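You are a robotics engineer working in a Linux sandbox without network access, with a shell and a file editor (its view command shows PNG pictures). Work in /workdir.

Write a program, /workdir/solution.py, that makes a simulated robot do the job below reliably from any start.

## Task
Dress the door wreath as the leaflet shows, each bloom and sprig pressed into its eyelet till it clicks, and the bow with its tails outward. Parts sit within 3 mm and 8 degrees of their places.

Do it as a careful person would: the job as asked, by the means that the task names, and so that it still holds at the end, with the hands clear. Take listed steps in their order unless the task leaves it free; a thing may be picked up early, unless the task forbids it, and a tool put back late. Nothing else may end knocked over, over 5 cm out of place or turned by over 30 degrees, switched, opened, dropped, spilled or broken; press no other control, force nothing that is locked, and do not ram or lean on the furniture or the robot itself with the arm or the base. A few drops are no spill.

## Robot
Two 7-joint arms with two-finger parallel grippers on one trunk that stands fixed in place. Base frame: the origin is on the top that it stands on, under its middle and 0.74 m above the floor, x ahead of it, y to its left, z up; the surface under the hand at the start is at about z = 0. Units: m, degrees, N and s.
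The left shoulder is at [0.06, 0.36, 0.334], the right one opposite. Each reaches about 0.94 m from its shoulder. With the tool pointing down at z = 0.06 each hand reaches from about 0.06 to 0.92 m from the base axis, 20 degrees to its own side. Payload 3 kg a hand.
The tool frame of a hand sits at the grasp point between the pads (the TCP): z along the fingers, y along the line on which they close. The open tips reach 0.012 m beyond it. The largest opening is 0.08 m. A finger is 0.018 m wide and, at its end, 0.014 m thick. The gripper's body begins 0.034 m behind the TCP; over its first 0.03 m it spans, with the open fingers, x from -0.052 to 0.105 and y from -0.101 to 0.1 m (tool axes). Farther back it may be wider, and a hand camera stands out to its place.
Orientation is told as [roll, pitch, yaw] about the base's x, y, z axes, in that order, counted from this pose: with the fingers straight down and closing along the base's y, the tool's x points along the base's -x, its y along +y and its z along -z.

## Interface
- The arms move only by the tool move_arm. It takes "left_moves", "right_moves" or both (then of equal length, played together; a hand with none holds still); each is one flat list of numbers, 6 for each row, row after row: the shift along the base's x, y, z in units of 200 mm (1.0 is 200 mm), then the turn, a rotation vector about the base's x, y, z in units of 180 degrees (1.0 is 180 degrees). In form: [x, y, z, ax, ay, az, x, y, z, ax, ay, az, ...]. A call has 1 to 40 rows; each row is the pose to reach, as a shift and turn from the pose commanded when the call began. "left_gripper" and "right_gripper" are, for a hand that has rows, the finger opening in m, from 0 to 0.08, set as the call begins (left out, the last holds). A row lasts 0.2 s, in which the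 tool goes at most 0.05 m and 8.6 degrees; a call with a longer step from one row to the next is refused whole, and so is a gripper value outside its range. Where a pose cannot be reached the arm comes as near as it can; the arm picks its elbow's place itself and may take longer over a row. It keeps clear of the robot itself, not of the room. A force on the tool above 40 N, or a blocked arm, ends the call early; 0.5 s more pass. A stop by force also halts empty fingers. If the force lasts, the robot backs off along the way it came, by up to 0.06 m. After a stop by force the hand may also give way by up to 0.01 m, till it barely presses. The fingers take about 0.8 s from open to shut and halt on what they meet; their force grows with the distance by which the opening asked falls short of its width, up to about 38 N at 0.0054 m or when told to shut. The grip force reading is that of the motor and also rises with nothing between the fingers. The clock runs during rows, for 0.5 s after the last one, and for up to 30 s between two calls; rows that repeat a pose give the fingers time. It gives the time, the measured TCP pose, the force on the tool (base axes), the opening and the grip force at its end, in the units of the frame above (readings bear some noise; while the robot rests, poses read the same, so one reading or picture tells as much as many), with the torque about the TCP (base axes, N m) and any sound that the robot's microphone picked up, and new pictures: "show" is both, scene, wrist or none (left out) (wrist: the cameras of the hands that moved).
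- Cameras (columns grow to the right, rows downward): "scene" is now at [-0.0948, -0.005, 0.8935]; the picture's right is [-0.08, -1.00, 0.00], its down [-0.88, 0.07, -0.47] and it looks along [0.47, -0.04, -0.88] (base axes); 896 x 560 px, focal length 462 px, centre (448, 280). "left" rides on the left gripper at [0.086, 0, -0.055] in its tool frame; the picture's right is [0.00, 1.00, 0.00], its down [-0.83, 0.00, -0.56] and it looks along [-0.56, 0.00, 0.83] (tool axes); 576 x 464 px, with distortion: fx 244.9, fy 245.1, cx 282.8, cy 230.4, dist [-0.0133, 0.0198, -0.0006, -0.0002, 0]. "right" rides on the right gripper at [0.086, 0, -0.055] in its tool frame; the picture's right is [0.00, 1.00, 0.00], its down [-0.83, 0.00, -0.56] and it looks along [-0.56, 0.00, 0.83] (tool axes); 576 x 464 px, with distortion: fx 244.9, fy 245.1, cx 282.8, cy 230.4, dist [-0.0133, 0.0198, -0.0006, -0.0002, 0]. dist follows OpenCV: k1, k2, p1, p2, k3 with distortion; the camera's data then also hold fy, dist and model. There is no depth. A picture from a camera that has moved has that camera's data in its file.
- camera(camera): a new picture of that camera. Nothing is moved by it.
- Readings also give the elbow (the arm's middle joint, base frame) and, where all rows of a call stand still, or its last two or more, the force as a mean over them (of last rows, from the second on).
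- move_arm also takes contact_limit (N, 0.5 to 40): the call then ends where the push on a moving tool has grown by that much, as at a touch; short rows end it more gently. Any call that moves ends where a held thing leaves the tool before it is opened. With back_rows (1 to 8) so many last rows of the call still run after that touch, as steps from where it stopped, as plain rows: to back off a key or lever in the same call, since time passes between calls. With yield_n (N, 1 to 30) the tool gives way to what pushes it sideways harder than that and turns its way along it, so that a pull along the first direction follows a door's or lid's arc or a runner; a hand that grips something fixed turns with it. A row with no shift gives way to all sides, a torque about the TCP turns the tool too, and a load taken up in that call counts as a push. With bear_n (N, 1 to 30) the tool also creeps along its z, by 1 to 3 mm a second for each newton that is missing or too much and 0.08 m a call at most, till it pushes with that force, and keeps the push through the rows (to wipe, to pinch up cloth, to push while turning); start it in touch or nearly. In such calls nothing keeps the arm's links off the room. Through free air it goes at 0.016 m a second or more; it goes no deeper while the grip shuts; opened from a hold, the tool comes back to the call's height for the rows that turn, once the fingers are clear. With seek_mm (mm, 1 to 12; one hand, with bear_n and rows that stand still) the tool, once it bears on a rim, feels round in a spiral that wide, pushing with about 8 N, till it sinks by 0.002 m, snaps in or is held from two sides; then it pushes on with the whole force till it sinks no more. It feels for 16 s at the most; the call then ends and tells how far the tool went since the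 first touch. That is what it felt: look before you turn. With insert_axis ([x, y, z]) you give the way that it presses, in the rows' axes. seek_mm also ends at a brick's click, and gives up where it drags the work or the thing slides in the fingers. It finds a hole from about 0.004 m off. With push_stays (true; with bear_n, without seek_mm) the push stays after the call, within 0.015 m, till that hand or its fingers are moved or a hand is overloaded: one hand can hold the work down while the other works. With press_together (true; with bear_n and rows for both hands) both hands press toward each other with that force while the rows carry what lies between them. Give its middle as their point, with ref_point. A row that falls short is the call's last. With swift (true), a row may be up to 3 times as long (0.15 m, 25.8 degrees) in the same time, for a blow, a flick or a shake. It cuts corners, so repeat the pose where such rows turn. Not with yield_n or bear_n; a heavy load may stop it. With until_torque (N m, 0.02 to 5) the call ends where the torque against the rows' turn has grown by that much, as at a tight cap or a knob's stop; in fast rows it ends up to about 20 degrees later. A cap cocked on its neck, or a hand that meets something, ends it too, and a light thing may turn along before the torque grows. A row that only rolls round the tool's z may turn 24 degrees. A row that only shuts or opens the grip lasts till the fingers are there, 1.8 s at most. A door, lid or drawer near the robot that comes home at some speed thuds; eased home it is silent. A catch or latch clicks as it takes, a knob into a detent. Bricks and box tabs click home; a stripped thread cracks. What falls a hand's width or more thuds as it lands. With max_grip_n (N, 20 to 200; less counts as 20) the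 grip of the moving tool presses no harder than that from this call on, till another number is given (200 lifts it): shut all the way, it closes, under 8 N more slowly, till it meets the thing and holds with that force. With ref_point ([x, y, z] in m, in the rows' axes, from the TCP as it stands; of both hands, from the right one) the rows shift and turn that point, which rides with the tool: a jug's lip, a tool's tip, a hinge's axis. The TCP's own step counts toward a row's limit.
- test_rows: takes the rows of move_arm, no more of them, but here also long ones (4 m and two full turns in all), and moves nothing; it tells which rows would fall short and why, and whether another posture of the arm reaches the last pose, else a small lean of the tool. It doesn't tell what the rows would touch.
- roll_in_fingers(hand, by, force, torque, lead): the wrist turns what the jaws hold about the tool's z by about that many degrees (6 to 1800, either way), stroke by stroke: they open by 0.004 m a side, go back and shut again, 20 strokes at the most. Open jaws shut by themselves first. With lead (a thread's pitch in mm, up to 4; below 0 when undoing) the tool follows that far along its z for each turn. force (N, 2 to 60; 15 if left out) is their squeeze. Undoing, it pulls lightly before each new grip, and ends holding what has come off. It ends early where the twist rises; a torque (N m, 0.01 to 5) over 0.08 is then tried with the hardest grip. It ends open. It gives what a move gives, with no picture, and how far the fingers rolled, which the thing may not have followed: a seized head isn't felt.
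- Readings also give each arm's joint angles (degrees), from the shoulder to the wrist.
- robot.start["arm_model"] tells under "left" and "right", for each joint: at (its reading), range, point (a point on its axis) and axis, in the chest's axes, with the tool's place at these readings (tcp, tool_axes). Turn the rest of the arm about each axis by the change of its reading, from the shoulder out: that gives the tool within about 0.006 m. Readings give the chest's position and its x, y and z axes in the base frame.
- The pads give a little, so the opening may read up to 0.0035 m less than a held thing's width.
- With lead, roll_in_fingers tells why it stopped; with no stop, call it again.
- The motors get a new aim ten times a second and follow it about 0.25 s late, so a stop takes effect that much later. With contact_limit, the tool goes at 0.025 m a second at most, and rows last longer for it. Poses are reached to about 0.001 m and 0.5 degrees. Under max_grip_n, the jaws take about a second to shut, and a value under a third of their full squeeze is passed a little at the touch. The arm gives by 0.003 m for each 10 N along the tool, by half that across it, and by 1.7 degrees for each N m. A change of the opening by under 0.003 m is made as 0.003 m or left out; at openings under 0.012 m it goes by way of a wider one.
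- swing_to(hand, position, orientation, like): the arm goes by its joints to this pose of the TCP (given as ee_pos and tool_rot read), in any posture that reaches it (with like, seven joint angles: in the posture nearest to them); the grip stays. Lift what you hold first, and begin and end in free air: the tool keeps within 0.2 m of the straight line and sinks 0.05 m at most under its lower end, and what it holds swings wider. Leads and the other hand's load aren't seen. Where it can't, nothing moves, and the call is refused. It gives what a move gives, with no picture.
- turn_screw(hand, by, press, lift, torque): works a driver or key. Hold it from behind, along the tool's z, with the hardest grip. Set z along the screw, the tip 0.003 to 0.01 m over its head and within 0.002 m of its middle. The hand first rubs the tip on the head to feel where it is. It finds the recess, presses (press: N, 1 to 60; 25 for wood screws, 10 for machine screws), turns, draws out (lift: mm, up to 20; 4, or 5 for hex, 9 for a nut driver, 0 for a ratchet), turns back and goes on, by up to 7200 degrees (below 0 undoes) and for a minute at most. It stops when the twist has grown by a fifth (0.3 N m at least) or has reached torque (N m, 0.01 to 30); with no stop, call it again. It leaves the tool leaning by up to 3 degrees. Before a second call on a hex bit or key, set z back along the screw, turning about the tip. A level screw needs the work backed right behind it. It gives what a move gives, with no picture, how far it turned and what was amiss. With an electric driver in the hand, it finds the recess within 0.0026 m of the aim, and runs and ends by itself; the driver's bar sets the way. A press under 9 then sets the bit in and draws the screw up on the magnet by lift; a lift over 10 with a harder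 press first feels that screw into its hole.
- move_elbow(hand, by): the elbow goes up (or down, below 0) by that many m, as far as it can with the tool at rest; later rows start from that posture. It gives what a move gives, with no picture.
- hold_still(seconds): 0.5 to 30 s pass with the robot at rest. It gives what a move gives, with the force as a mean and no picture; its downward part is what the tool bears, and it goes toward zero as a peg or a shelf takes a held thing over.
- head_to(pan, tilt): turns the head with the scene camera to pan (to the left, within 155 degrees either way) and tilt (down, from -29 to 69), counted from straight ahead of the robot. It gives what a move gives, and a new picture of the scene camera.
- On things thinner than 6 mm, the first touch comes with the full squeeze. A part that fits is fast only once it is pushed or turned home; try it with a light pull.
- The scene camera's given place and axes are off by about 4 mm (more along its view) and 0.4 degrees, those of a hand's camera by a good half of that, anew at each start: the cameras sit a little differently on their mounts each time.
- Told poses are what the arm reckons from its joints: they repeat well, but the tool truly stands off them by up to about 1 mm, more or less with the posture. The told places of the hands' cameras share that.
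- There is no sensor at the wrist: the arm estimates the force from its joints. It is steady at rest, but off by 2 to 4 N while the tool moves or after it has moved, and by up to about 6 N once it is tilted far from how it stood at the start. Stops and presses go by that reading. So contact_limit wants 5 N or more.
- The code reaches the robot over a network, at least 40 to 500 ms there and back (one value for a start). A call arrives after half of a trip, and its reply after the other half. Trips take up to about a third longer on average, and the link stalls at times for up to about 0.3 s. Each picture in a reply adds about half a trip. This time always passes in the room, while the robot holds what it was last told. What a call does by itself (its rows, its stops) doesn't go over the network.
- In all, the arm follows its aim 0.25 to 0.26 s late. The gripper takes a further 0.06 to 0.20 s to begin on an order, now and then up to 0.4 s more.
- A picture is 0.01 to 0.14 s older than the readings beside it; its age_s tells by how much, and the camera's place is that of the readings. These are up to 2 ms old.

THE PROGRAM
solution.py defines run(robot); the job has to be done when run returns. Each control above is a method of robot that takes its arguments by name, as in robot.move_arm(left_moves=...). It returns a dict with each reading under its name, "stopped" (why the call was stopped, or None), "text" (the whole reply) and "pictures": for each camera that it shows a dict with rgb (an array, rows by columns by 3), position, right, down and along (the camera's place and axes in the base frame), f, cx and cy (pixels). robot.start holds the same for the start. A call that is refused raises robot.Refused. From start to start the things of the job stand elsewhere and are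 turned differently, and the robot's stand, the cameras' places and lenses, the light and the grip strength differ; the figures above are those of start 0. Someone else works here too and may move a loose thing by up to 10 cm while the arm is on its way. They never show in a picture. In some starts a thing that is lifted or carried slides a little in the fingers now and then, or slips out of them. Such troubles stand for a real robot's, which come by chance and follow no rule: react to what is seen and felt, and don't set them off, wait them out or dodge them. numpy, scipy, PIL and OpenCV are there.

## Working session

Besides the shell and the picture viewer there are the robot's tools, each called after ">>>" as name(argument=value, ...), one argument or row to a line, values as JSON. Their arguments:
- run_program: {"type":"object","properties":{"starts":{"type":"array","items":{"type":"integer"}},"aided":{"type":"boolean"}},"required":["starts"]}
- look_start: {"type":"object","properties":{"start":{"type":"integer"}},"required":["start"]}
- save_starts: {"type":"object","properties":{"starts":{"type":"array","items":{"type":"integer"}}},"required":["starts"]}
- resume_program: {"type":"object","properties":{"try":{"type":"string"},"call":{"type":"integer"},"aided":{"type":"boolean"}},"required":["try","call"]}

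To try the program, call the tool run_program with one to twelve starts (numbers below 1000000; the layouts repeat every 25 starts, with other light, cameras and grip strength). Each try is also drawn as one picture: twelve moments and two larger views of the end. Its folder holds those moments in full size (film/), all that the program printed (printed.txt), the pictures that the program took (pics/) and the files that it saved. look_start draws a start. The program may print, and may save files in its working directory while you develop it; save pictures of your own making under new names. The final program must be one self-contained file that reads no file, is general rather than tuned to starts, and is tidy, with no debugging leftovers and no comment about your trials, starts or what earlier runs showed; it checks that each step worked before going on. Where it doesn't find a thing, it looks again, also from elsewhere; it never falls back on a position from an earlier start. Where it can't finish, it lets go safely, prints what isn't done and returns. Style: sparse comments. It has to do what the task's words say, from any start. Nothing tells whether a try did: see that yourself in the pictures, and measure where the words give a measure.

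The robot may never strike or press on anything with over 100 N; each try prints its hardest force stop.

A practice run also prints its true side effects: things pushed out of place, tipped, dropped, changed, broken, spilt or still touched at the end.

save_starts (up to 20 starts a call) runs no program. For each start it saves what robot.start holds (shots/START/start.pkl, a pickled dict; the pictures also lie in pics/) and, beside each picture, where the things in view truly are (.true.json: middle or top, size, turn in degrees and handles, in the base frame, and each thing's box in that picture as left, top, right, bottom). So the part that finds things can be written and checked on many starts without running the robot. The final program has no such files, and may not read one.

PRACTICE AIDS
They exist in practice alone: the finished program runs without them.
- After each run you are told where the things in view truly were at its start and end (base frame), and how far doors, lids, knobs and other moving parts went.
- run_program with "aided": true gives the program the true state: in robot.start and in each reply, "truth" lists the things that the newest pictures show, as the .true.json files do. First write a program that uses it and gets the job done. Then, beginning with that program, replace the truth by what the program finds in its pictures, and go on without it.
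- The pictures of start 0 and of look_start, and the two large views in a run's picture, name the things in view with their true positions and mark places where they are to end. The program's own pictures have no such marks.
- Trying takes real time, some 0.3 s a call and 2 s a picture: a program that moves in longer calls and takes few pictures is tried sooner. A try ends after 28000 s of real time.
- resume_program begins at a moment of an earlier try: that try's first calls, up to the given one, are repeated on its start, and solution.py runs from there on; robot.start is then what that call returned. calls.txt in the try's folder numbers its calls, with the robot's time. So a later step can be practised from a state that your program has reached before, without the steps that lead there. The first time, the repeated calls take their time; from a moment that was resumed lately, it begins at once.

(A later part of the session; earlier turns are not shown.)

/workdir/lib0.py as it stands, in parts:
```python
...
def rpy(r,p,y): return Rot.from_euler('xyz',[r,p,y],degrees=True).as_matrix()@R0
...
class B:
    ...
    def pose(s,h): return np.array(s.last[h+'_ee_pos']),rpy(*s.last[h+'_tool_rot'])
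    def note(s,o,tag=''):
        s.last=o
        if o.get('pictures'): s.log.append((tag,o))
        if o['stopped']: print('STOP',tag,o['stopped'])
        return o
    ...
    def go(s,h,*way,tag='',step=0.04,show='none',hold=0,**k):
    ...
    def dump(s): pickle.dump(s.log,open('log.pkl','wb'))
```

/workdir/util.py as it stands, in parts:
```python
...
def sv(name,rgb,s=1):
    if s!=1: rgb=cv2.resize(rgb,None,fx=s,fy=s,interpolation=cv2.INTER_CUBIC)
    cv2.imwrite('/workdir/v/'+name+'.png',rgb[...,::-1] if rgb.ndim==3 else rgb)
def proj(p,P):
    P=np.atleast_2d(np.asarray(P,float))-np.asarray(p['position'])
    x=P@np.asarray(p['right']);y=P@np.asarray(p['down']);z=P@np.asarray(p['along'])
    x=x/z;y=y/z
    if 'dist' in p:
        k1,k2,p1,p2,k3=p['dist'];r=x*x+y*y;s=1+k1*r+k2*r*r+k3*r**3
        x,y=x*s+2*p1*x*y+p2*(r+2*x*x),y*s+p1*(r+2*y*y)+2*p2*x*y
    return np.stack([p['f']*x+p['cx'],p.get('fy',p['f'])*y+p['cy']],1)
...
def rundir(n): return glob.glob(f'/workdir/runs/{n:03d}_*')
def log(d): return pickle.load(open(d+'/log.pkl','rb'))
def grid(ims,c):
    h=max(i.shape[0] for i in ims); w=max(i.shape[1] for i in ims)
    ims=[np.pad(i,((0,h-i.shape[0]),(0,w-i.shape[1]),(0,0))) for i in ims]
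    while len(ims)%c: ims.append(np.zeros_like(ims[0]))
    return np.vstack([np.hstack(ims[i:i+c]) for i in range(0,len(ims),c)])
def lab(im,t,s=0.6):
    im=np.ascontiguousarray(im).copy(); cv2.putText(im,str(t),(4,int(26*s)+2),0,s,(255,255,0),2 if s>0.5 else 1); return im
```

>>> run_program(
  starts=[0],
  aided=true,
)

```text
start 0: the program ran to its end; ended at 105 s after 43 calls; force stops 0; side effects: wr bow is still touched; picture: runs/006_start0/film.png
truly, at the start (base frame, m): wreath ring middle [0.337, 0.011, 0.01], turned -91.0 degrees; leaf sprig middle [0.342, 0.468, 0.018], turned -111.0 degrees; wreath rose middle [0.259, -0.181, 0.027], turned -90.0 degrees; pompom flower middle [0.33, -0.325, 0.025], turned -90.0 degrees; wreath rose middle [0.259, 0.227, 0.027], turned -90.0 degrees; leaf sprig middle [0.403, 0.299, 0.025], turned -90.0 degrees; wreath rose middle [0.33, -0.253, 0.027], turned -90.0 degrees; pompom flower middle [0.259, 0.299, 0.025], turned -90.0 degrees; wreath rose middle [0.403, 0.371, 0.027], turned -90.0 degrees; leaf sprig middle [0.264, -0.423, 0.018], turned -143.0 degrees; wreath rose middle [0.161, 0.269, 0.021], turned 74.0 degrees; pompom flower middle [0.331, 0.227, 0.025], turned -90.0 degrees; wreath rose middle [0.186, -0.301, 0.021], turned 152.0 degrees; leaf sprig middle [0.402, -0.254, 0.025], turned -90.0 degrees; wreath rose middle [0.331, 0.299, 0.027], turned -90.0 degrees; pompom flower middle [0.176, -0.225, 0.019], turned 13.0 degrees
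truly, at the end (base frame, m): wreath ring middle [0.337, 0.011, 0.01], turned -91.0 degrees; leaf sprig middle [0.342, 0.468, 0.018], turned -111.0 degrees; wreath rose middle [0.259, -0.181, 0.027], turned -90.0 degrees; pompom flower middle [0.33, -0.325, 0.025], turned -90.0 degrees; wreath rose middle [0.259, 0.227, 0.027], turned -90.0 degrees; leaf sprig middle [0.403, 0.299, 0.025], turned -90.0 degrees; wreath rose middle [0.33, -0.253, 0.027], turned -90.0 degrees; pompom flower middle [0.259, 0.299, 0.025], turned -90.0 degrees; wreath rose middle [0.403, 0.371, 0.027], turned -90.0 degrees; leaf sprig middle [0.264, -0.423, 0.018], turned -143.0 degrees; wreath rose middle [0.161, 0.269, 0.021], turned 74.0 degrees; pompom flower middle [0.331, 0.227, 0.025], turned -90.0 degrees; wreath rose middle [0.186, -0.301, 0.021], turned 152.0 degrees; leaf sprig middle [0.402, -0.254, 0.025], turned -90.0 degrees; wreath rose middle [0.331, 0.299, 0.027], turned -90.0 degrees; pompom flower middle [0.176, -0.225, 0.019], turned 13.0 degrees
0.4, -0.1, 0.3] w 0.0799 0.1 [34.5, 10.8, 17.6, 144.6, -7.4, 25.3, 118.4]
 right t 59.5 err mm [-0.8  0.2 -0.1] deg 0.5 F [-0.1, -0.6, 0.1] w 0.0799 0.1 [2.1, -46.7, -19.4, 162.5, -15.2, 63.3, -4.7]
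bow_above left t 62.0 err mm [ 0.2 -0.4 -0.4] deg 0.4 F [1.5, -1.4, 0.3] w 0.0799 0.0 [10.1, 7.7, -1.4, 154.2, 0.9, 18.3, 7.6]
bow_down left t 65.0 err mm [0.5 0.1 0.7] deg 0.2 F [0.8, -2.0, -0.3] w 0.0799 0.1 [9.6, 18.5, -0.7, 152.2, 1.8, 9.4, 7.2]
bow_grip left t 67.4 err mm [-0.2  0.  -0.5] deg 0.0 F [0.7, -2.2, -0.6] w 0.07 38.2 [9.6, 18.6, -0.7, 152.2, 1.8, 9.3, 7.3]
bow_lift left t 69.0 err mm [-0.1  0.5  0.6] deg 0.2 F [0.8, 0.1, -0.2] w 0.07 38.8 [10.0, 10.5, -1.3, 154.0, 1.2, 15.4, 7.8]
bow_P left t 71.7 err mm [-0.5 -0.7 -0.5] deg 0.2 F [-0.7, -0.2, -0.2] w 0.07 38.2 [25.6, -15.7, 14.1, 157.7, 6.3, 37.5, 34.2]
hand_0 right t 75.7 err mm [0.4 0.1 0.3] deg 0.4 F [-0.2, -1.6, -0.6] w 0.0799 0.0 [17.3, -11.5, 23.4, 154.7, 101.3, 43.1, -134.6]
bow_P left t 77.7 err mm [ 0.1 -0.2  0.4] deg 0.3 F [-0.1, -1.2, 0.3] w 0.07 38.4 [18.9, -16.2, 21.1, 157.3, 9.4, 38.4, 76.5]
bow_P left t 79.9 err mm [ 0.2 -0.1 -0.1] deg 0.3 F [2.0, -2.0, -0.9] w 0.07 37.7 [12.1, -17.0, 28.4, 157.2, 13.0, 38.8, 118.9]
bow_P left t 82.1 err mm [ 0.  -0.4 -0.5] deg 7.3 F [0.9, 0.5, 0.3] w 0.07 38.1 [-38.0, -66.8, 78.0, 151.4, 68.1, 75.1, 118.8]
bow_P left t 83.3 err mm [-0.2 -0.4 -0.1] deg 52.4 F [1.0, 0.5, 0.3] w 0.07 37.8 [-37.9, -66.7, 77.9, 151.4, 68.0, 75.0, 118.8]
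 left t 87.6 err mm [0.2 0.3 0. ] deg 0.4 F [0.7, -0.7, 0.1] w 0.07 38.0 [-31.3, -46.0, 73.9, 153.2, 54.2, 58.0, -0.2]
 right t 91.1 err mm [-0.1 -0.4 -0.3] deg 0.3 F [0.0, -0.3, -0.2] w 0.0799 0.0 [-21.7, -50.4, 31.6, 161.2, 26.4, 66.9, -11.2]
horiz left t 94.2 err mm [ 0.3 -0.2  0.7] deg 0.3 F [2.7, 0.4, -2.2] w 0.07 37.5 [-21.7, -1.0, 51.5, 157.0, 118.1, 79.2, -69.1]
under right t 97.3 err mm [ 0.7  0.2 -0.5] deg 0.2 F [0.8, -1.3, -1.9] w 0.0799 0.0 [1.0, -5.0, 12.2, 162.9, 102.6, 86.2, -68.5]
under2 right t 98.5 err mm [-0.5  0.6  0.7] deg 0.3 F [0.6, -1.2, -1.1] w 0.0799 0.0 [6.1, -3.4, 17.1, 160.3, 111.7, 81.9, -68.0]
under3_45 right t 100.5 err mm [-0.6 -0.2 -0.6] deg 0.1 F [0.2, -1.1, -2.0] w 0.0799 0.0 [6.6, -3.2, 16.3, 160.4, 111.7, 82.0, -23.5]
under3_90 right t 102.4 err mm [ 0.7 -0.2  0. ] deg 0.1 F [0.5, -0.7, -2.4] w 0.0799 0.0 [7.1, -2.9, 15.6, 160.1, 111.4, 82.3, 21.3]
under3_135 right t 104.4 err mm [ 0.2 -0.3 -0.2] deg 0.1 F [0.6, -0.9, -1.0] w 0.0799 0.1 [7.7, -3.0, 15.0, 160.2, 111.4, 82.2, 66.3]
```

```bash
cd /workdir; python3 -c "
from util import *
L=log(rundir(6)[0])
D={t:o for t,o in L}
ims=[]
for n in ('hand_0','hand_90','under2','under3_90'):
    ims.append(lab(D[n]['pictures']['right']['rgb'],n))
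ims.append(D['bow_lift']['pictures']['left']['rgb'])
ims.append(D['scene']['pictures']['scene']['rgb'][:464,160:736])
sv('a',grid(ims,3))
ims=[]
for n in ('hand_0','hand_45','hand_90'):
    ims.append(cv2.resize(D[n]['pictures']['right']['rgb'][190:280,228:338],None,fx=4,fy=4,interpolation=cv2.INTER_CUBIC))
for n in ('under2','under3_45','under3_90'):
    ims.append(cv2.resize(D[n]['pictures']['right']['rgb'][150:330,173:393],None,fx=2,fy=2,interpolation=cv2.INTER_CUBIC))
sv('b',grid(ims,3))
"
```

```text
(no output)
```

View /workdir/v/a.png

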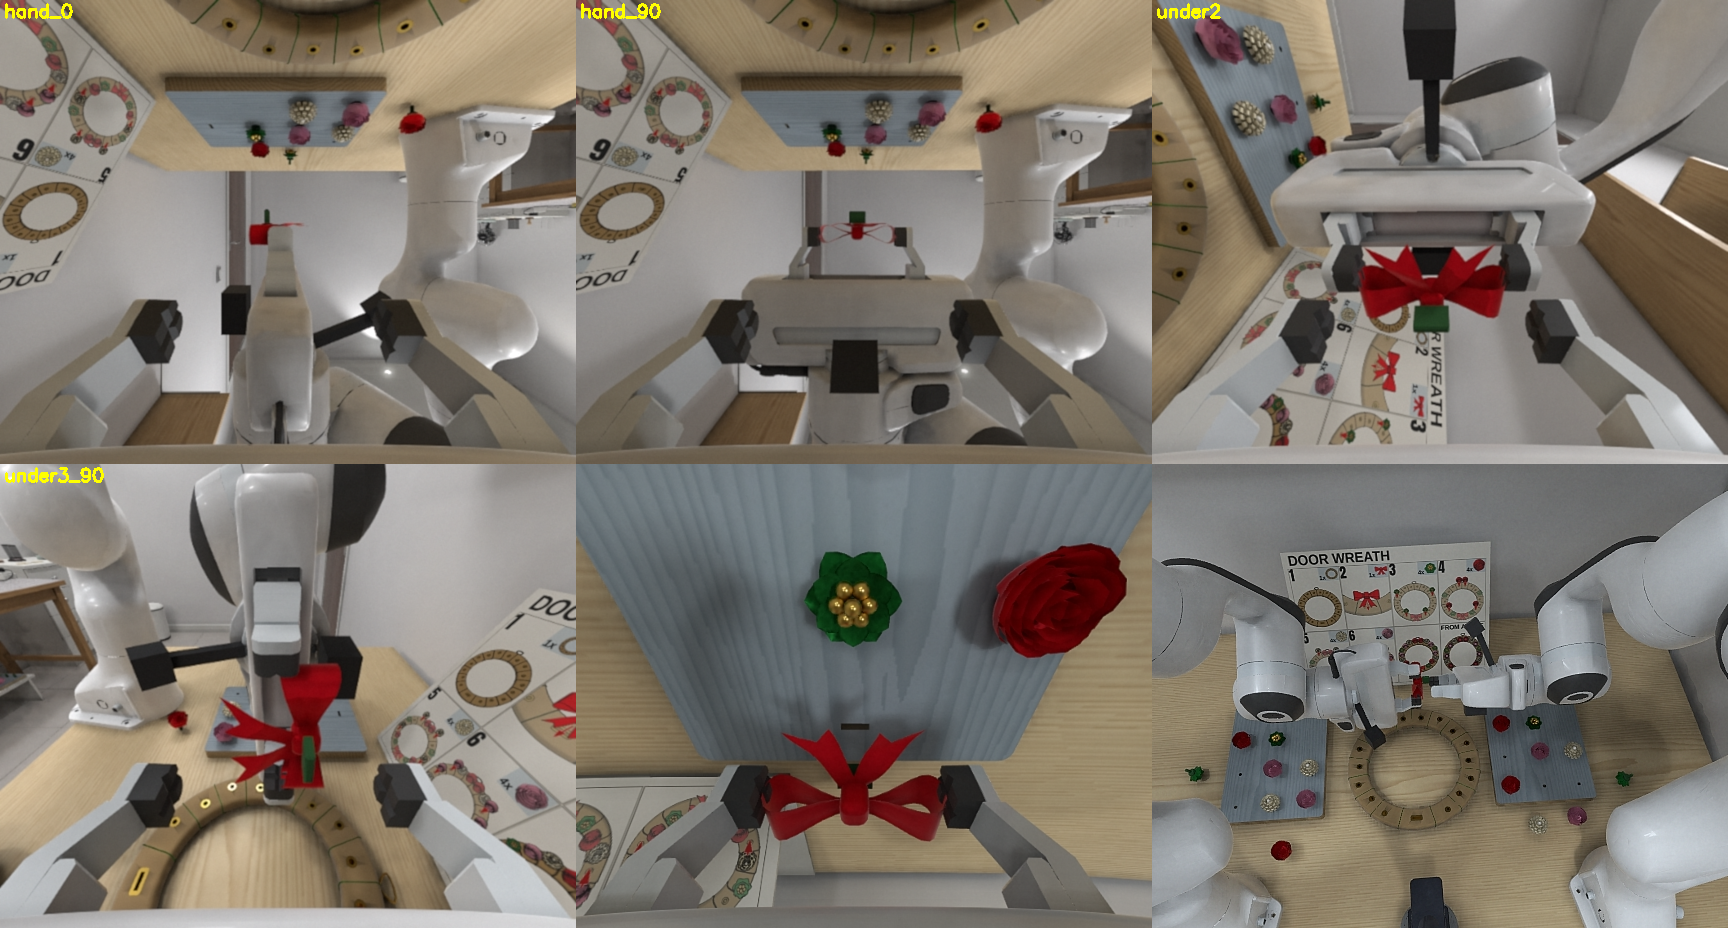

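View /workdir/v/b.png

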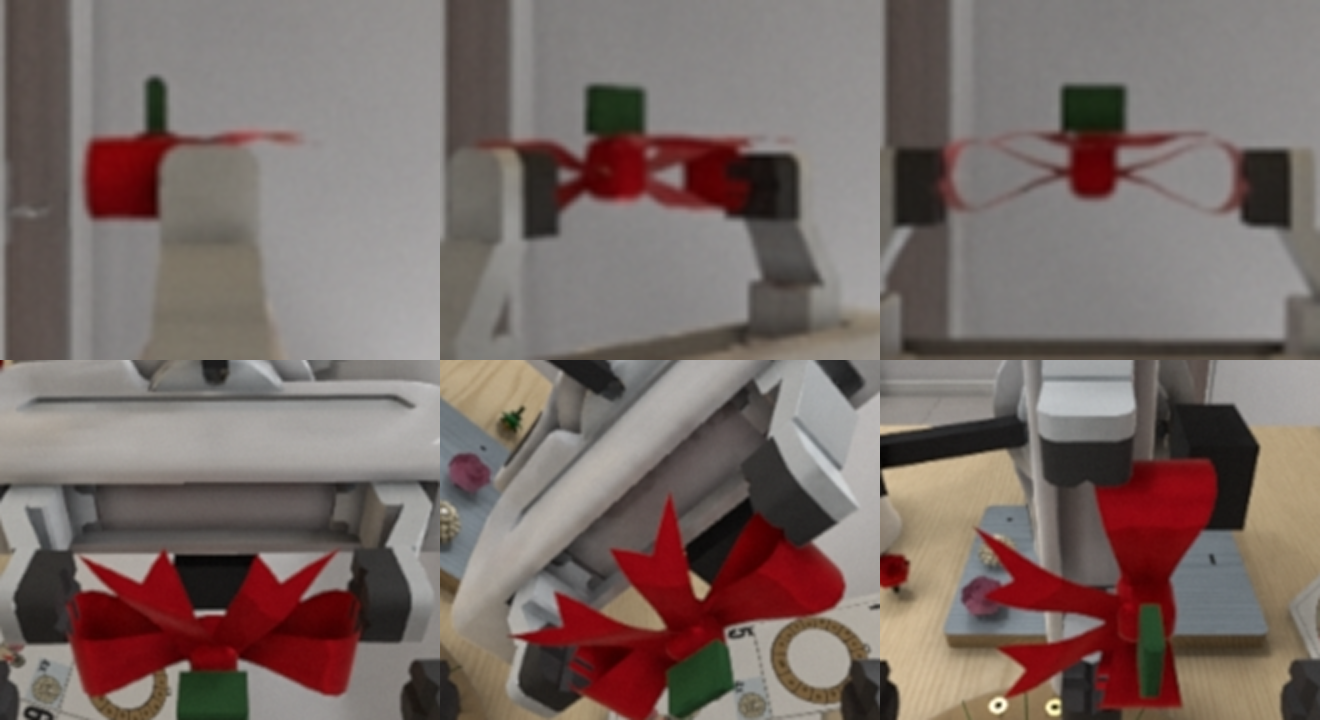

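```bash
cd /workdir; cat > cal1.py <<'E'
from util import *
from scipy.optimize import least_squares
from scipy.spatial.transform import Rotation as Rot
from scipy.ndimage import map_coordinates
L=[o for t,o in log(rundir(6)[0]) if t=='cal']
px=np.array([(322,579),(449,553),(501,488),(555,425),(555,341),(556,257),(502,193),(450,128),(366,114),(287,114),(204,126),(150,190),(94,253),(94,337),(91,420),(145,484),(196,550)],float)
E0=np.c_[0.5-px[:,1]*0.0005,0.17-px[:,0]*0.0005,np.full(17,0.02)]
def hole(p,c,rng=0.005):
    res=0.0002;n=int(rng/res)+25
    g=np.arange(-n,n+1)*res
    X,Y=np.meshgrid(g,g,indexing='ij')
    uv=proj(p,np.c_[X.ravel()+c[0],Y.ravel()+c[1],np.full(X.size,c[2])]).astype(np.float32).reshape(X.shape+(2,))
    if uv.min()<0 or uv[...,0].max()>575 or uv[...,1].max()>430: return None
    im=cv2.remap(p['rgb'],uv[...,0],uv[...,1],cv2.INTER_CUBIC)
    G=np.log(im[...,1].astype(np.float32)+12)
    k=np.arange(-25,26)*res; r=np.hypot(*np.meshgrid(k,k)); K=(r-0.0032)*np.exp(-((r-0.0032)/0.0006)**2); K=np.where(K>0,K/K[K>0].sum(),-K/K[K<0].sum()).astype(np.float32)
    S=cv2.matchTemplate(G,K,cv2.TM_CCORR); i,j=np.unravel_index(S.argmax(),S.shape)
    if min(i,j)<1 or max(i,j)>S.shape[0]-2: return None
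    di=0.5*(S[i-1,j]-S[i+1,j])/(S[i-1,j]-2*S[i,j]+S[i+1,j]);dj=0.5*(S[i,j-1]-S[i,j+1])/(S[i,j-1]-2*S[i,j]+S[i,j+1])
    q=np.array([c[0]+(i+di+25-n)*res,c[1]+(j+dj+25-n)*res,c[2]])
    return proj(p,q)[0],S[i,j],im[i:i+51,j:j+51],im
obs=[];crops=[]
for vi,o in enumerate(L):
    h=list(o['pictures'])[0];p=o['pictures'][h]
    for k in range(1,17):
        r=hole(p,E0[k])
        if r and r[1]>0.3:
            obs.append((vi,h,k,r[0])); 
            if vi in(1,6,10): crops.append(r[3])
sv('a',grid(crops[:36],12))
def cam(p,d):
    A=np.stack([p['right'],p['down'],p['along']],1); q=dict(p)
    q['position']=p['position']+A@d[:3]; A=A@Rot.from_rotvec(d[3:6]).as_matrix()
    q['right'],q['down'],q['along']=A.T; return q
def res(x,free):
    out=[]
    for vi,h,k,uv in obs:
        p=cam(L[vi]['pictures'][h],x[:6] if h=='left' else x[6:12])
        P=np.r_[x[12+2*(k-1):14+2*(k-1)],x[44]]+(x[45+3*vi:48+3*vi] if free else 0)
        out.append(proj(p,P)[0]-uv)
    return np.r_[np.concatenate(out),x[45:]*400]
for free in (0,1):
    x0=np.r_[np.zeros(12),E0[1:,:2].ravel(),0.02,np.zeros(3*len(L))]
    s=least_squares(res,x0,args=(free,),loss='soft_l1',f_scale=0.3,x_scale=1e-3)
    x=s.x;print(len(obs),'med px',np.median(abs(s.fun[:2*len(obs)])))
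    print('L',np.round(x[:3]*1e3,2),np.round(np.degrees(x[3:6]),2),'R',np.round(x[6:9]*1e3,2),np.round(np.degrees(x[9:12]),2),'z',x[44])
print(np.round(x[45:].reshape(-1,3)*1e3,2))
E=x[12:44].reshape(-1,2); print(np.round(E,4))
np.save('cal0.npy',x)
f=least_squares(lambda c:np.hypot(*(E-c[:2]).T)-c[2]-c[3]*np.array([1,-1,1,-1,1,-1,1,-1,-1,1,-1,1,-1,1,-1,1]),[0.33,0,0.1,0]).x; print(f)
D=E-f[:2]; print(np.round(np.hypot(*D.T)*1e3,2)); print(np.round(np.degrees(np.arctan2(-D[:,1],-D[:,0])),2))
E
python3 cal1.py
```

```text
206 med px 0.2847120767433182
L [ 2.15  8.76 -9.16] [ 0.16 -0.03 -0.06] R [ 2.27  8.96 -6.94] [-0.21  0.11 -0.16] z 0.03461413362246956
206 med px 0.08699065150358365
L [ 1.84  7.59 -7.66] [ 0.15  0.05 -0.05] R [ 2.55  7.74 -5.36] [-0.23  0.02 -0.12] z 0.03268448282253666
[[ 0.2   0.33  0.11]
 [ 0.08  0.38 -0.05]
 [-0.01  0.28 -0.02]
 [-0.24  0.42 -0.  ]
 [ 0.05  0.71 -0.06]
 [-0.08  0.33  0.01]
 [ 0.1   0.18  0.03]
 [ 0.25  0.58 -0.01]
 [ 0.14 -0.36  0.14]
 [ 0.14 -0.25  0.15]
 [ 0.12 -0.34 -0.07]
 [-0.45 -0.46  0.03]
 [-0.26 -0.82 -0.09]
 [-0.01 -0.27 -0.51]
 [-0.26 -0.24 -0.06]
 [ 0.16 -0.51  0.34]]
[[ 0.2243 -0.0522]
 [ 0.2566 -0.0781]
 [ 0.288  -0.1051]
 [ 0.3294 -0.1044]
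 [ 0.3708 -0.105 ]
 [ 0.4021 -0.0779]
 [ 0.4345 -0.052 ]
 [ 0.4412 -0.0111]
 [ 0.4416  0.0281]
 [ 0.4355  0.0691]
 [ 0.4038  0.0956]
 [ 0.3729  0.1233]
 [ 0.3314  0.1233]
 [ 0.29    0.1248]
 [ 0.2581  0.0984]
 [ 0.2253  0.0732]]
[0.32926603 0.00951433 0.1178438  0.00400477]
[121.78 113.82 121.86 113.89 121.85 113.83 121.88 113.82 113.83 121.83
 113.85 121.88 113.8  121.82 113.88 121.9 ]
[  30.44   50.32   70.2    90.08  109.94  129.8   149.67  169.55 -170.6
 -150.71 -130.88 -110.99  -91.05  -71.19  -51.32  -31.51]
```

View /workdir/v/a.png

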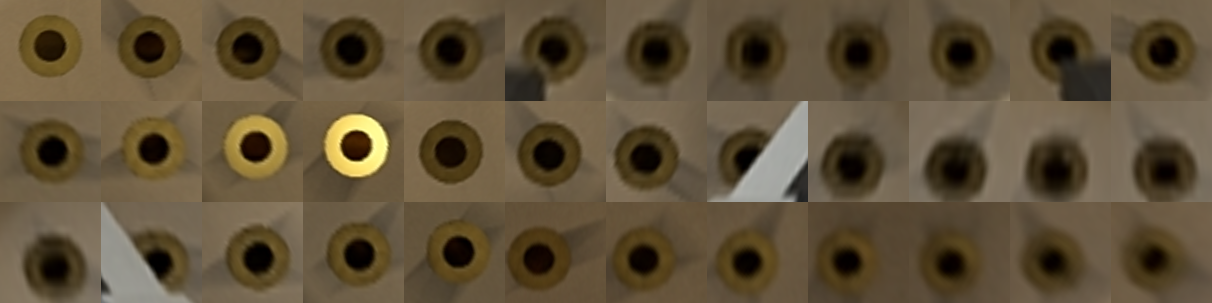

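```bash
cd /workdir; sed -i 's/,x\[44\]\]+/,0.0203]+/' cal1.py; python3 cal1.py | head -4; cat lib0.py > solution.py; cat >> solution.py <<'E'
def run(robot):
    b=B(robot)
    try:
        for h in ('left','right'):
            p,R=b.pose(h); b.go(h,([p[0],p[1],0.38],R),([0.35,0.4 if h=='left' else -0.4,0.3],R))
        h='left'; R=rpy(0,0,0)
        def fine(p,R,tag='',n=3,**k):
            for i in range(n):
                o=b.go(h,(p,R),tag=tag,**k)
                if np.linalg.norm(b.pose(h)[0]-p)<0.00025: break
        xy=(0.403,0.371)
        b.go(h,([*xy,0.15],R),([*xy,0.08],R),left_gripper=0.05,show='wrist',tag='above')
        fine(np.array([*xy,0.037]),R,'down',step=0.02)
        b.go(h,b.pose(h),tag='grip',left_gripper=0.0,hold=6)
        q=b.pose(h)[0]
        b.go(h,(q+[0,0,0.05],R),tag='lift',step=0.01)
        E=np.array([0.3314,0.1229,0.0203+0.031])
        b.go(h,(E+[0,0,0.03],R),tag='hover',show='wrist')
        for d in ((0,0),(0,1),(0,-1),(1,0),(-1,0),(0,1.6),(0,-1.6),(1.6,0),(-1.6,0),(0,2.3),(0,-2.3),(2.3,0),(-2.3,0)):
            P=E+[d[0]*1e-3,d[1]*1e-3,0]
            fine(P+[0,0,0.002],R,'pre')
            o=b.go(h,(P+[0,0,-0.005],R),step=0.001,contact_limit=5,tag='try%s'%(d,),show='wrist')
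            print('RES',d,np.round((b.pose(h)[0]-E)*1e3,1),o['left_force'],o['stopped'] and 'stop',[ (t['centre'],t['yaw']) for t in o['truth'] if t['name']=='wreath ring'])
            b.go(h,(b.pose(h)[0]*[1,1,0]+[0,0,E[2]+0.003],R),step=0.003)
        fine(E+[0,0,0.002],R,'pre')
        o=robot.move_arm(left_moves=[0.]*6*10,bear_n=8,seek_mm=4,show='wrist'); b.note(o,'seek'); print(o['text'][:700])
        for i in range(12):
            o=b.go(h,(b.pose(h)[0]*0+b.pose(h)[0]+[0,0,-0.001],R),tag='push'); print('RES push',np.round((b.pose(h)[0]-E)*1e3,1),o['left_force'],[k for k in o if k not in robot.start and k!='truth'])
            if o['left_force'][2]>28: break
        b.go(h,b.pose(h),left_gripper=0.05,hold=4)
        b.go(h,(E+[0,0,0.05],R),tag='after',show='wrist')
    finally: b.dump()
E

```

```text
206 med px 0.2810799195500664
L [2.16 0.77 2.66] [ 0.18 -0.03 -0.05] R [2.32 0.93 4.87] [-0.2   0.1  -0.14] z 0.06175098248821448
206 med px 0.08657211838874446
L [1.89 0.63 2.58] [ 0.15  0.04 -0.04] R [2.59 0.78 4.87] [-0.23  0.01 -0.1 ] z -0.0595688713897792
```

>>> run_program(
  starts=[0],
  aided=true,
)

```text
start 0: the program ran to its end; ended at 116 s after 88 calls; force stops 0; side effects: none; picture: runs/007_start0/film.png
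truly, at the start (base frame, m): wreath ring middle [0.337, 0.011, 0.01], turned -91.0 degrees; leaf sprig middle [0.342, 0.468, 0.018], turned -111.0 degrees; wreath rose middle [0.259, -0.181, 0.027], turned -90.0 degrees; pompom flower middle [0.33, -0.325, 0.025], turned -90.0 degrees; wreath rose middle [0.259, 0.227, 0.027], turned -90.0 degrees; leaf sprig middle [0.403, 0.299, 0.025], turned -90.0 degrees; wreath rose middle [0.33, -0.253, 0.027], turned -90.0 degrees; pompom flower middle [0.259, 0.299, 0.025], turned -90.0 degrees; wreath rose middle [0.403, 0.371, 0.027], turned -90.0 degrees; leaf sprig middle [0.264, -0.423, 0.018], turned -143.0 degrees; wreath rose middle [0.161, 0.269, 0.021], turned 74.0 degrees; pompom flower middle [0.331, 0.227, 0.025], turned -90.0 degrees; wreath rose middle [0.186, -0.301, 0.021], turned 152.0 degrees; leaf sprig middle [0.402, -0.254, 0.025], turned -90.0 degrees; wreath rose middle [0.331, 0.299, 0.027], turned -90.0 degrees; pompom flower middle [0.176, -0.225, 0.019], turned 13.0 degrees
truly, at the end (base frame, m): wreath ring middle [0.337, 0.011, 0.01], turned -91.0 degrees; leaf sprig middle [0.342, 0.468, 0.018], turned -111.0 degrees; wreath rose middle [0.259, -0.181, 0.027], turned -90.0 degrees; pompom flower middle [0.33, -0.325, 0.025], turned -90.0 degrees; wreath rose middle [0.259, 0.227, 0.027], turned -90.0 degrees; leaf sprig middle [0.403, 0.299, 0.025], turned -90.0 degrees; wreath rose middle [0.33, -0.253, 0.027], turned -90.0 degrees; pompom flower middle [0.259, 0.299, 0.025], turned -90.0 degrees; wreath rose middle [0.33, 0.125, 0.029], turned -112.0 degrees; leaf sprig middle [0.264, -0.423, 0.018], turned -143.0 degrees; wreath rose middle [0.161, 0.269, 0.021], turned 74.0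 degrees; pompom flower middle [0.331, 0.227, 0.025], turned -90.0 degrees; wreath rose middle [0.186, -0.301, 0.021], turned 152.0 degrees; leaf sprig middle [0.402, -0.254, 0.025], turned -90.0 degrees; wreath rose middle [0.331, 0.299, 0.027], turned -90.0 degrees; pompom flower middle [0.176, -0.225, 0.019], turned 13.0 degrees
n about the tool's z 
push left t 102.8 err mm [-0.1  0.   1. ] deg 0.2 F [-0.2, -0.3, 4.3] w 0.0343 38.0 [33.0, 14.3, 4.5, 161.0, -15.1, 4.9, 52.3]
RES push [ -2.4   1.4 -13.9] [-0.2, -0.3, 4.3] ["left joints allow a turn about the tool's z of"]
push left t 103.9 err mm [-0.1  0.1  0.9] deg 0.4 F [-0.3, 0.1, 7.3] w 0.0343 38.5 [31.8, 14.4, 5.5, 161.2, -14.6, 4.3, 51.6]
RES push [ -2.5   1.5 -14. ] [-0.3, 0.1, 7.3] ["left joints allow a turn about the tool's z of"]
push left t 104.8 err mm [ 0.1 -0.2  1. ] deg 0.1 F [-0.8, 0.8, 10.8] w 0.0343 38.4 [32.9, 14.3, 4.6, 161.1, -14.9, 4.8, 52.2]
RES push [ -2.4   1.3 -14. ] [-0.8, 0.8, 10.8] ["left joints allow a turn about the tool's z of"]
push left t 105.7 err mm [0.1 0.  0.9] deg 0.1 F [-1.4, 1.4, 13.7] w 0.0343 38.5 [32.8, 14.3, 4.6, 161.0, -15.0, 4.7, 52.2]
RES push [ -2.3   1.3 -14.1] [-1.4, 1.4, 13.7] ["left joints allow a turn about the tool's z of"]
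push left t 106.6 err mm [ 0.2 -0.1  1. ] deg 0.3 F [-1.8, 2.3, 16.6] w 0.0343 38.3 [31.3, 14.4, 6.1, 160.9, -14.3, 5.2, 51.4]
RES push [ -2.1   1.2 -14.1] [-1.8, 2.3, 16.6] ["left joints allow a turn about the tool's z of"]
push left t 107.5 err mm [0.1 0.  1. ] deg 0.2 F [-2.8, 2.3, 19.6] w 0.0343 38.6 [33.1, 14.4, 4.4, 161.0, -15.1, 4.8, 52.4]
RES push [ -2.    1.2 -14.1] [-2.8, 2.3, 19.6] ["left joints allow a turn about the tool's z of"]
push left t 108.5 err mm [0.2 0.  0.9] deg 0.2 F [0.0, 4.6, 21.6] w 0.0343 37.9 [32.1, 14.4, 5.3, 160.9, -14.7, 4.9, 52.0]
RES push [ -1.8   1.2 -14.2] [0.0, 4.6, 21.6] ["left joints allow a turn about the tool's z of"]
push left t 109.4 err mm [ 0.  -0.1  1. ] deg 0.2 F [-0.4, 4.1, 24.1] w 0.0343 38.3 [32.2, 14.4, 5.2, 160.9, -14.7, 4.8, 52.0]
RES push [ -1.8   1.1 -14.2] [-0.4, 4.1, 24.1] ["left joints allow a turn about the tool's z of"]
push left t 110.4 err mm [ 0.  -0.1  0.7] deg 0.2 F [-1.2, 4.9, 27.3] w 0.0343 38.5 [32.9, 14.4, 4.6, 160.9, -15.1, 4.9, 52.2]
RES push [ -1.8   1.  -14.5] [-1.2, 4.9, 27.3] ["left joints allow a turn about the tool's z of"]
push left t 111.3 err mm [0.1 0.  0.9] deg 0.2 F [-2.2, 5.0, 30.3] w 0.0343 37.7 [33.0, 14.4, 4.5, 160.9, -15.1, 4.9, 52.3]
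RES push [ -1.7   1.  -14.6] [-2.2, 5.0, 30.3] ["left joints allow a turn about the tool's z of"]
 left t 114.2 err mm [0.  0.  0.3] deg 0.0 F [1.3, -1.6, 0.7] w 0.0503 0.0 [33.0, 14.4, 4.5, 160.9, -15.1, 4.9, 52.3]
after left t 115.5 err mm [-0.9  0.3 -9.6] deg 0.3 F [0.7, -2.4, 1.2] w 0.0503 0.0 [24.4, 1.7, 16.4, 163.0, -1.3, 15.7, 41.9]
```

```bash
cd /workdir; grep -v '^pre\|^ left\|^STOP\|^try' runs/007_start0/printed.txt | cut -c1-260; grep '^pre' runs/007_start0/printed.txt | cut -c1-60 | head -16
```

```text
 right t 4.9 err mm [-1.   0.2 -0.2] deg 0.2 F [0.2, 0.4, 0.3] w 0.0799 0.1 [0.6, -47.7, -8.5, 164.4, -6.9, 62.9, -2.1]
above left t 7.0 err mm [-0.4  0.2  0.9] deg 0.0 F [1.7, -1.3, 1.0] w 0.05 0.1 [4.3, 2.2, -5.8, 165.8, 1.3, 12.0, -2.8]
down left t 8.4 err mm [ 0.2  0.7 -0.6] deg 0.0 F [-0.1, -0.3, 0.9] w 0.05 0.0 [1.4, 13.3, -1.5, 163.7, 6.9, 3.0, -6.9]
down left t 9.3 err mm [ 0.1 -0.7  0.5] deg 0.1 F [0.4, -1.0, 0.6] w 0.05 0.0 [1.7, 13.1, -1.7, 163.8, 6.8, 3.1, -6.7]
down left t 10.2 err mm [-0.1  0.5 -0.6] deg 0.1 F [0.7, -1.9, 0.6] w 0.05 0.0 [1.4, 13.3, -1.5, 163.7, 6.8, 2.9, -6.9]
grip left t 12.7 err mm [ 0.1 -0.1  0. ] deg 0.0 F [0.6, -2.5, 0.4] w 0.035 38.2 [1.3, 13.3, -1.4, 163.7, 6.9, 2.9, -6.9]
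lift left t 14.4 err mm [-0.2  0.   0.2] deg 0.3 F [0.6, -1.9, 0.0] w 0.035 37.8 [5.2, 0.9, -7.0, 165.8, 0.3, 13.6, -2.1]
hover left t 16.6 err mm [-0.6  0.2  0.2] deg 0.1 F [1.1, -2.2, 0.1] w 0.035 37.7 [27.1, 4.1, 13.0, 162.9, -4.7, 13.2, 44.7]
RES (0, 0) [ 0.6  0.2 -0.7] [1.8, -2.2, 1.8] stop [([0.337, 0.011, 0.01], -91.0)]
RES (0, 1) [ 0.1  1.2 -1.1] [1.3, -1.1, 0.1] stop [([0.337, 0.011, 0.01], -91.0)]
RES (0, -1) [ 1.2 -1.2 -1.1] [0.2, -0.8, -0.2] stop [([0.337, 0.011, 0.01], -91.0)]
RES (1, 0) [ 1.5  0.  -1.1] [0.6, -1.6, 0.1] stop [([0.337, 0.011, 0.01], -91.0)]
RES (-1, 0) [-0.4 -0.3 -1.6] [1.0, -0.7, 1.5] stop [([0.337, 0.011, 0.01], -91.0)]
RES (0, 1.6) [-0.1  0.9 -1.1] [0.4, -1.5, 0.9] stop [([0.337, 0.011, 0.01], -91.0)]
RES (0, -1.6) [ 0.4 -1.5 -2.2] [-0.1, -0.3, 0.9] stop [([0.337, 0.011, 0.01], -91.0)]
RES (1.6, 0) [ 2.4  0.  -2.2] [0.3, 0.2, 0.5] stop [([0.337, 0.011, 0.01], -91.0)]
RES (-1.6, 0) [-1.5 -0.1 -3.2] [1.2, 0.2, 0.3] stop [([0.337, 0.011, 0.01], -91.0)]
RES (0, 2.3) [ 0.4  2.  -2.3] [-0.1, -1.0, 0.7] stop [([0.337, 0.011, 0.01], -91.0)]
RES (0, -2.3) [ 0.1 -2.3 -2.3] [0.6, -2.3, 1.1] stop [([0.337, 0.011, 0.01], -91.0)]
RES (2.3, 0) [ 2.5  0.5 -2.3] [0.2, -1.2, 0.1] stop [([0.337, 0.011, 0.01], -91.0)]
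RES (-2.3, 0) [-2.9  0.4 -4.1] [1.6, -2.2, 1.3] stop [([0.337, 0.011, 0.01], -91.0)]
time: 101.8
left_ee_pos: [0.3291, 0.1243, 0.0374]
left_tool_rot: [0.2, 0.4, 0.4]
left_force: [0.5, 0.1, 1.6]
left_mean force: [-0.17, -0.08, 5.49]
left_ft_torque: [0.11, 0.25, -0.1]
left_grip_width: 0.0343
left_finger_force: 37.8
left_joint angles: [31.7, 14.3, 5.8, 160.8, -14.1, 5.5, 51.8]
left_elbow: [0.189, 0.27, 0.6198]
right_ee_pos: [0.3502, -0.3999, 0.2998]
right_tool_rot: [0.0, -0.1, 0.0]
right_force: [-0.2, 0.6, 0.8]
right_mean force: [-0.22, 0.64, 0.82]
right_ft_torque: [0.02, 0.08, 0.04]
right_grip_width: 0.0799
right_finger_force: 0.0
right_joint angles: [0.6, -47.3, -8.4, 164.2, -7.0, 62.9, -1.9]
right_elbow: [-0.1169, -0.3739, 0.6081]
left joints allow a turn about the tool's z 
push left t 102.8 err mm [-0.1  0.   1. ] deg 0.2 F [-0.2, -0.3, 4.3] w 0.0343 38.0 [33.0, 14.3, 4.5, 161.0, -15.1, 4.9, 52.3]
RES push [ -2.4   1.4 -13.9] [-0.2, -0.3, 4.3] ["left joints allow a turn about the tool's z of"]
push left t 103.9 err mm [-0.1  0.1  0.9] deg 0.4 F [-0.3, 0.1, 7.3] w 0.0343 38.5 [31.8, 14.4, 5.5, 161.2, -14.6, 4.3, 51.6]
RES push [ -2.5   1.5 -14. ] [-0.3, 0.1, 7.3] ["left joints allow a turn about the tool's z of"]
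push left t 104.8 err mm [ 0.1 -0.2  1. ] deg 0.1 F [-0.8, 0.8, 10.8] w 0.0343 38.4 [32.9, 14.3, 4.6, 161.1, -14.9, 4.8, 52.2]
RES push [ -2.4   1.3 -14. ] [-0.8, 0.8, 10.8] ["left joints allow a turn about the tool's z of"]
push left t 105.7 err mm [0.1 0.  0.9] deg 0.1 F [-1.4, 1.4, 13.7] w 0.0343 38.5 [32.8, 14.3, 4.6, 161.0, -15.0, 4.7, 52.2]
RES push [ -2.3   1.3 -14.1] [-1.4, 1.4, 13.7] ["left joints allow a turn about the tool's z of"]
push left t 106.6 err mm [ 0.2 -0.1  1. ] deg 0.3 F [-1.8, 2.3, 16.6] w 0.0343 38.3 [31.3, 14.4, 6.1, 160.9, -14.3, 5.2, 51.4]
RES push [ -2.1   1.2 -14.1] [-1.8, 2.3, 16.6] ["left joints allow a turn about the tool's z of"]
push left t 107.5 err mm [0.1 0.  1. ] deg 0.2 F [-2.8, 2.3, 19.6] w 0.0343 38.6 [33.1, 14.4, 4.4, 161.0, -15.1, 4.8, 52.4]
RES push [ -2.    1.2 -14.1] [-2.8, 2.3, 19.6] ["left joints allow a turn about the tool's z of"]
push left t 108.5 err mm [0.2 0.  0.9] deg 0.2 F [0.0, 4.6, 21.6] w 0.0343 37.9 [32.1, 14.4, 5.3, 160.9, -14.7, 4.9, 52.0]
RES push [ -1.8   1.2 -14.2] [0.0, 4.6, 21.6] ["left joints allow a turn about the tool's z of"]
push left t 109.4 err mm [ 0.  -0.1  1. ] deg 0.2 F [-0.4, 4.1, 24.1] w 0.0343 38.3 [32.2, 14.4, 5.2, 160.9, -14.7, 4.8, 52.0]
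RES push [ -1.8   1.1 -14.2] [-0.4, 4.1, 24.1] ["left joints allow a turn about the tool's z of"]
push left t 110.4 err mm [ 0.  -0.1  0.7] deg 0.2 F [-1.2, 4.9, 27.3] w 0.0343 38.5 [32.9, 14.4, 4.6, 160.9, -15.1, 4.9, 52.2]
RES push [ -1.8   1.  -14.5] [-1.2, 4.9, 27.3] ["left joints allow a turn about the tool's z of"]
push left t 111.3 err mm [0.1 0.  0.9] deg 0.2 F [-2.2, 5.0, 30.3] w 0.0343 37.7 [33.0, 14.4, 4.5, 160.9, -15.1, 4.9, 52.3]
RES push [ -1.7   1.  -14.6] [-2.2, 5.0, 30.3] ["left joints allow a turn about the tool's z of"]
after left t 115.5 err mm [-0.9  0.3 -9.6] deg 0.3 F [0.7, -2.4, 1.2] w 0.0503 0.0 [24.4, 1.7, 16.4, 163.0, -1.3, 15.7, 41.9]
pre left t 17.7 err mm [ 0.4  0.2 -0.1] deg 0.3 F [0.8, -2.2
pre left t 18.7 err mm [ 0.  -0.5  0.3] deg 0.3 F [1.4, -1.4
pre left t 19.6 err mm [-0.1 -0.5  0.1] deg 0.2 F [1.6, -1.0
pre left t 23.6 err mm [0.5 0.5 0.2] deg 0.5 F [1.9, -1.2, 1
pre left t 24.5 err mm [-0.7 -0.9  0.3] deg 0.3 F [1.7, -1.5
pre left t 25.4 err mm [ 0.5  0.1 -0.8] deg 0.2 F [1.4, -1.3
pre left t 29.6 err mm [-0.4 -0.3 -0.3] deg 0.2 F [2.2, -1.1
pre left t 30.5 err mm [ 0.1 -0.1  0. ] deg 0.3 F [2.5, -0.9
pre left t 34.9 err mm [0.5 0.  0.2] deg 0.2 F [-0.3, -1.4, 
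pre left t 35.9 err mm [-0.7  0.1  0.3] deg 0.2 F [0.1, -2.3
pre left t 36.8 err mm [0.6 0.1 0.2] deg 0.2 F [-0.7, -2.1, 
pre left t 40.9 err mm [ 0.2 -0.8 -0.5] deg 0.5 F [0.7, -0.6
pre left t 41.8 err mm [0.5 0.6 1. ] deg 0.3 F [0.2, -0.6, -
pre left t 42.7 err mm [-0.7  0.2 -0.4] deg 0.2 F [0.9, -0.9
pre left t 46.8 err mm [-0.2  0.3  0.5] deg 0.3 F [0.8, -1.3
pre left t 47.7 err mm [ 0.3  0.3 -0.6] deg 0.3 F [1.1, -1.4
```

```bash
cd /workdir; python3 -c "
from util import *
L=log(rundir(7)[0])
for t,o in L:
    if t=='seek': print(o['text'][650:]); print({k:v for k,v in o.items() if k not in ('text','pictures','truth') and not k.startswith('right') })
    print(t,[(x['centre'],x['yaw'],x['tilt']) for x in o['truth'] if x['name']=='wreath rose' and abs(x['centre'][1]-0.12)<0.03],o['left_ee_pos'],o['left_grip_width'])
ims=[lab(cv2.resize(o['pictures']['left']['rgb'][200:400,200:360],None,fx=2,fy=2,interpolation=cv2.INTER_CUBIC),t) for t,o in L if t in ('hover','try(0, 0)','try(-1.6, 0)','try(-2.3, 0)','seek')]
sv('a',grid(ims,5))
"
```

```text
above [] [0.4026, 0.3712, 0.0809] 0.05
hover [([0.331, 0.123, 0.072], -90.0, 0)] [0.3308, 0.1231, 0.0815] 0.035
try(0, 0) [([0.332, 0.123, 0.041], -90.0, 0)] [0.332, 0.1231, 0.0506] 0.035
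try(0, 1) [([0.332, 0.125, 0.041], -90.0, 1)] [0.3315, 0.1241, 0.0502] 0.035
try(0, -1) [([0.333, 0.122, 0.041], -90.0, 1)] [0.3326, 0.1217, 0.0502] 0.035
try(1, 0) [([0.333, 0.123, 0.041], -90.0, 0)] [0.3329, 0.1229, 0.0502] 0.035
try(-1, 0) [([0.331, 0.123, 0.04], -90.0, 1)] [0.331, 0.1226, 0.0497] 0.035
try(0, 1.6) [([0.332, 0.124, 0.04], -90.0, 0)] [0.3313, 0.1238, 0.0502] 0.035
try(0, -1.6) [([0.332, 0.122, 0.041], -113.0, 1)] [0.3318, 0.1214, 0.0491] 0.0343
try(1.6, 0) [([0.334, 0.123, 0.041], -113.0, 1)] [0.3338, 0.1229, 0.0491] 0.0343
try(-1.6, 0) [([0.33, 0.123, 0.04], -113.0, 1)] [0.3299, 0.1228, 0.0481] 0.0343
try(0, 2.3) [([0.332, 0.125, 0.041], -113.0, 1)] [0.3318, 0.1249, 0.049] 0.0343
try(0, -2.3) [([0.332, 0.121, 0.041], -113.0, 1)] [0.3315, 0.1206, 0.049] 0.0343
try(2.3, 0) [([0.334, 0.124, 0.041], -113.0, 1)] [0.3339, 0.1234, 0.049] 0.0343
try(-2.3, 0) [([0.329, 0.124, 0.039], -112.0, 1)] [0.3285, 0.1233, 0.0472] 0.0343
6081]
left joints allow a turn about the tool's z of: [300.0, -130.0]
the left tool went since the first touch: [-0.0029, 0.0016, -0.0117]
chest position: [0.0, -0.0001, 0.3341]
chest axes: [[1.0, 0.0, 0.0], [0.0, 1.0, 0.0], [0.0, 0.0, 1.0]]
head pan, tilt: [-4.4, 61.7]
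stopped in row 10 (left hand): it sank and bears again, or is held from two sides; the commanded pose is now the measured one
{'stopped': 'stopped in row 10 (left hand): it sank and bears again, or is held from two sides; the commanded pose is now the measured one', 'time': 101.8, 'left_ee_pos': [0.3291, 0.1243, 0.0374], 'left_tool_rot': [0.2, 0.4, 0.4], 'left_force': [0.5, 0.1, 1.6], 'left_mean force': [-0.17, -0.08, 5.49], 'left_ft_torque': [0.11, 0.25, -0.1], 'left_grip_width': 0.0343, 'left_finger_force': 37.8, 'left_joint angles': [31.7, 14.3, 5.8, 160.8, -14.1, 5.5, 51.8], 'left_elbow': [0.189, 0.27, 0.6198], "left joints allow a turn about the tool's z of": [300.0, -130.0], 'the left tool went since the first touch': [-0.0029, 0.0016, -0.0117], 'chest position': [0.0, -0.0001, 0.3341], 'chest axes': [[1.0, 0.0, 0.0], [0.0, 1.0, 0.0], [0.0, 0.0, 1.0]], 'head pan, tilt': [-4.4, 61.7], 'stopped in row 10 (left hand)': 'it sank and bears again, or is held from two sides; the commanded pose is now the measured one'}
seek [([0.33, 0.125, 0.029], -112.0, 1)] [0.3291, 0.1243, 0.0374] 0.0343
after [([0.33, 0.125, 0.029], -112.0, 0)] [0.3305, 0.1232, 0.0917] 0.0503
```

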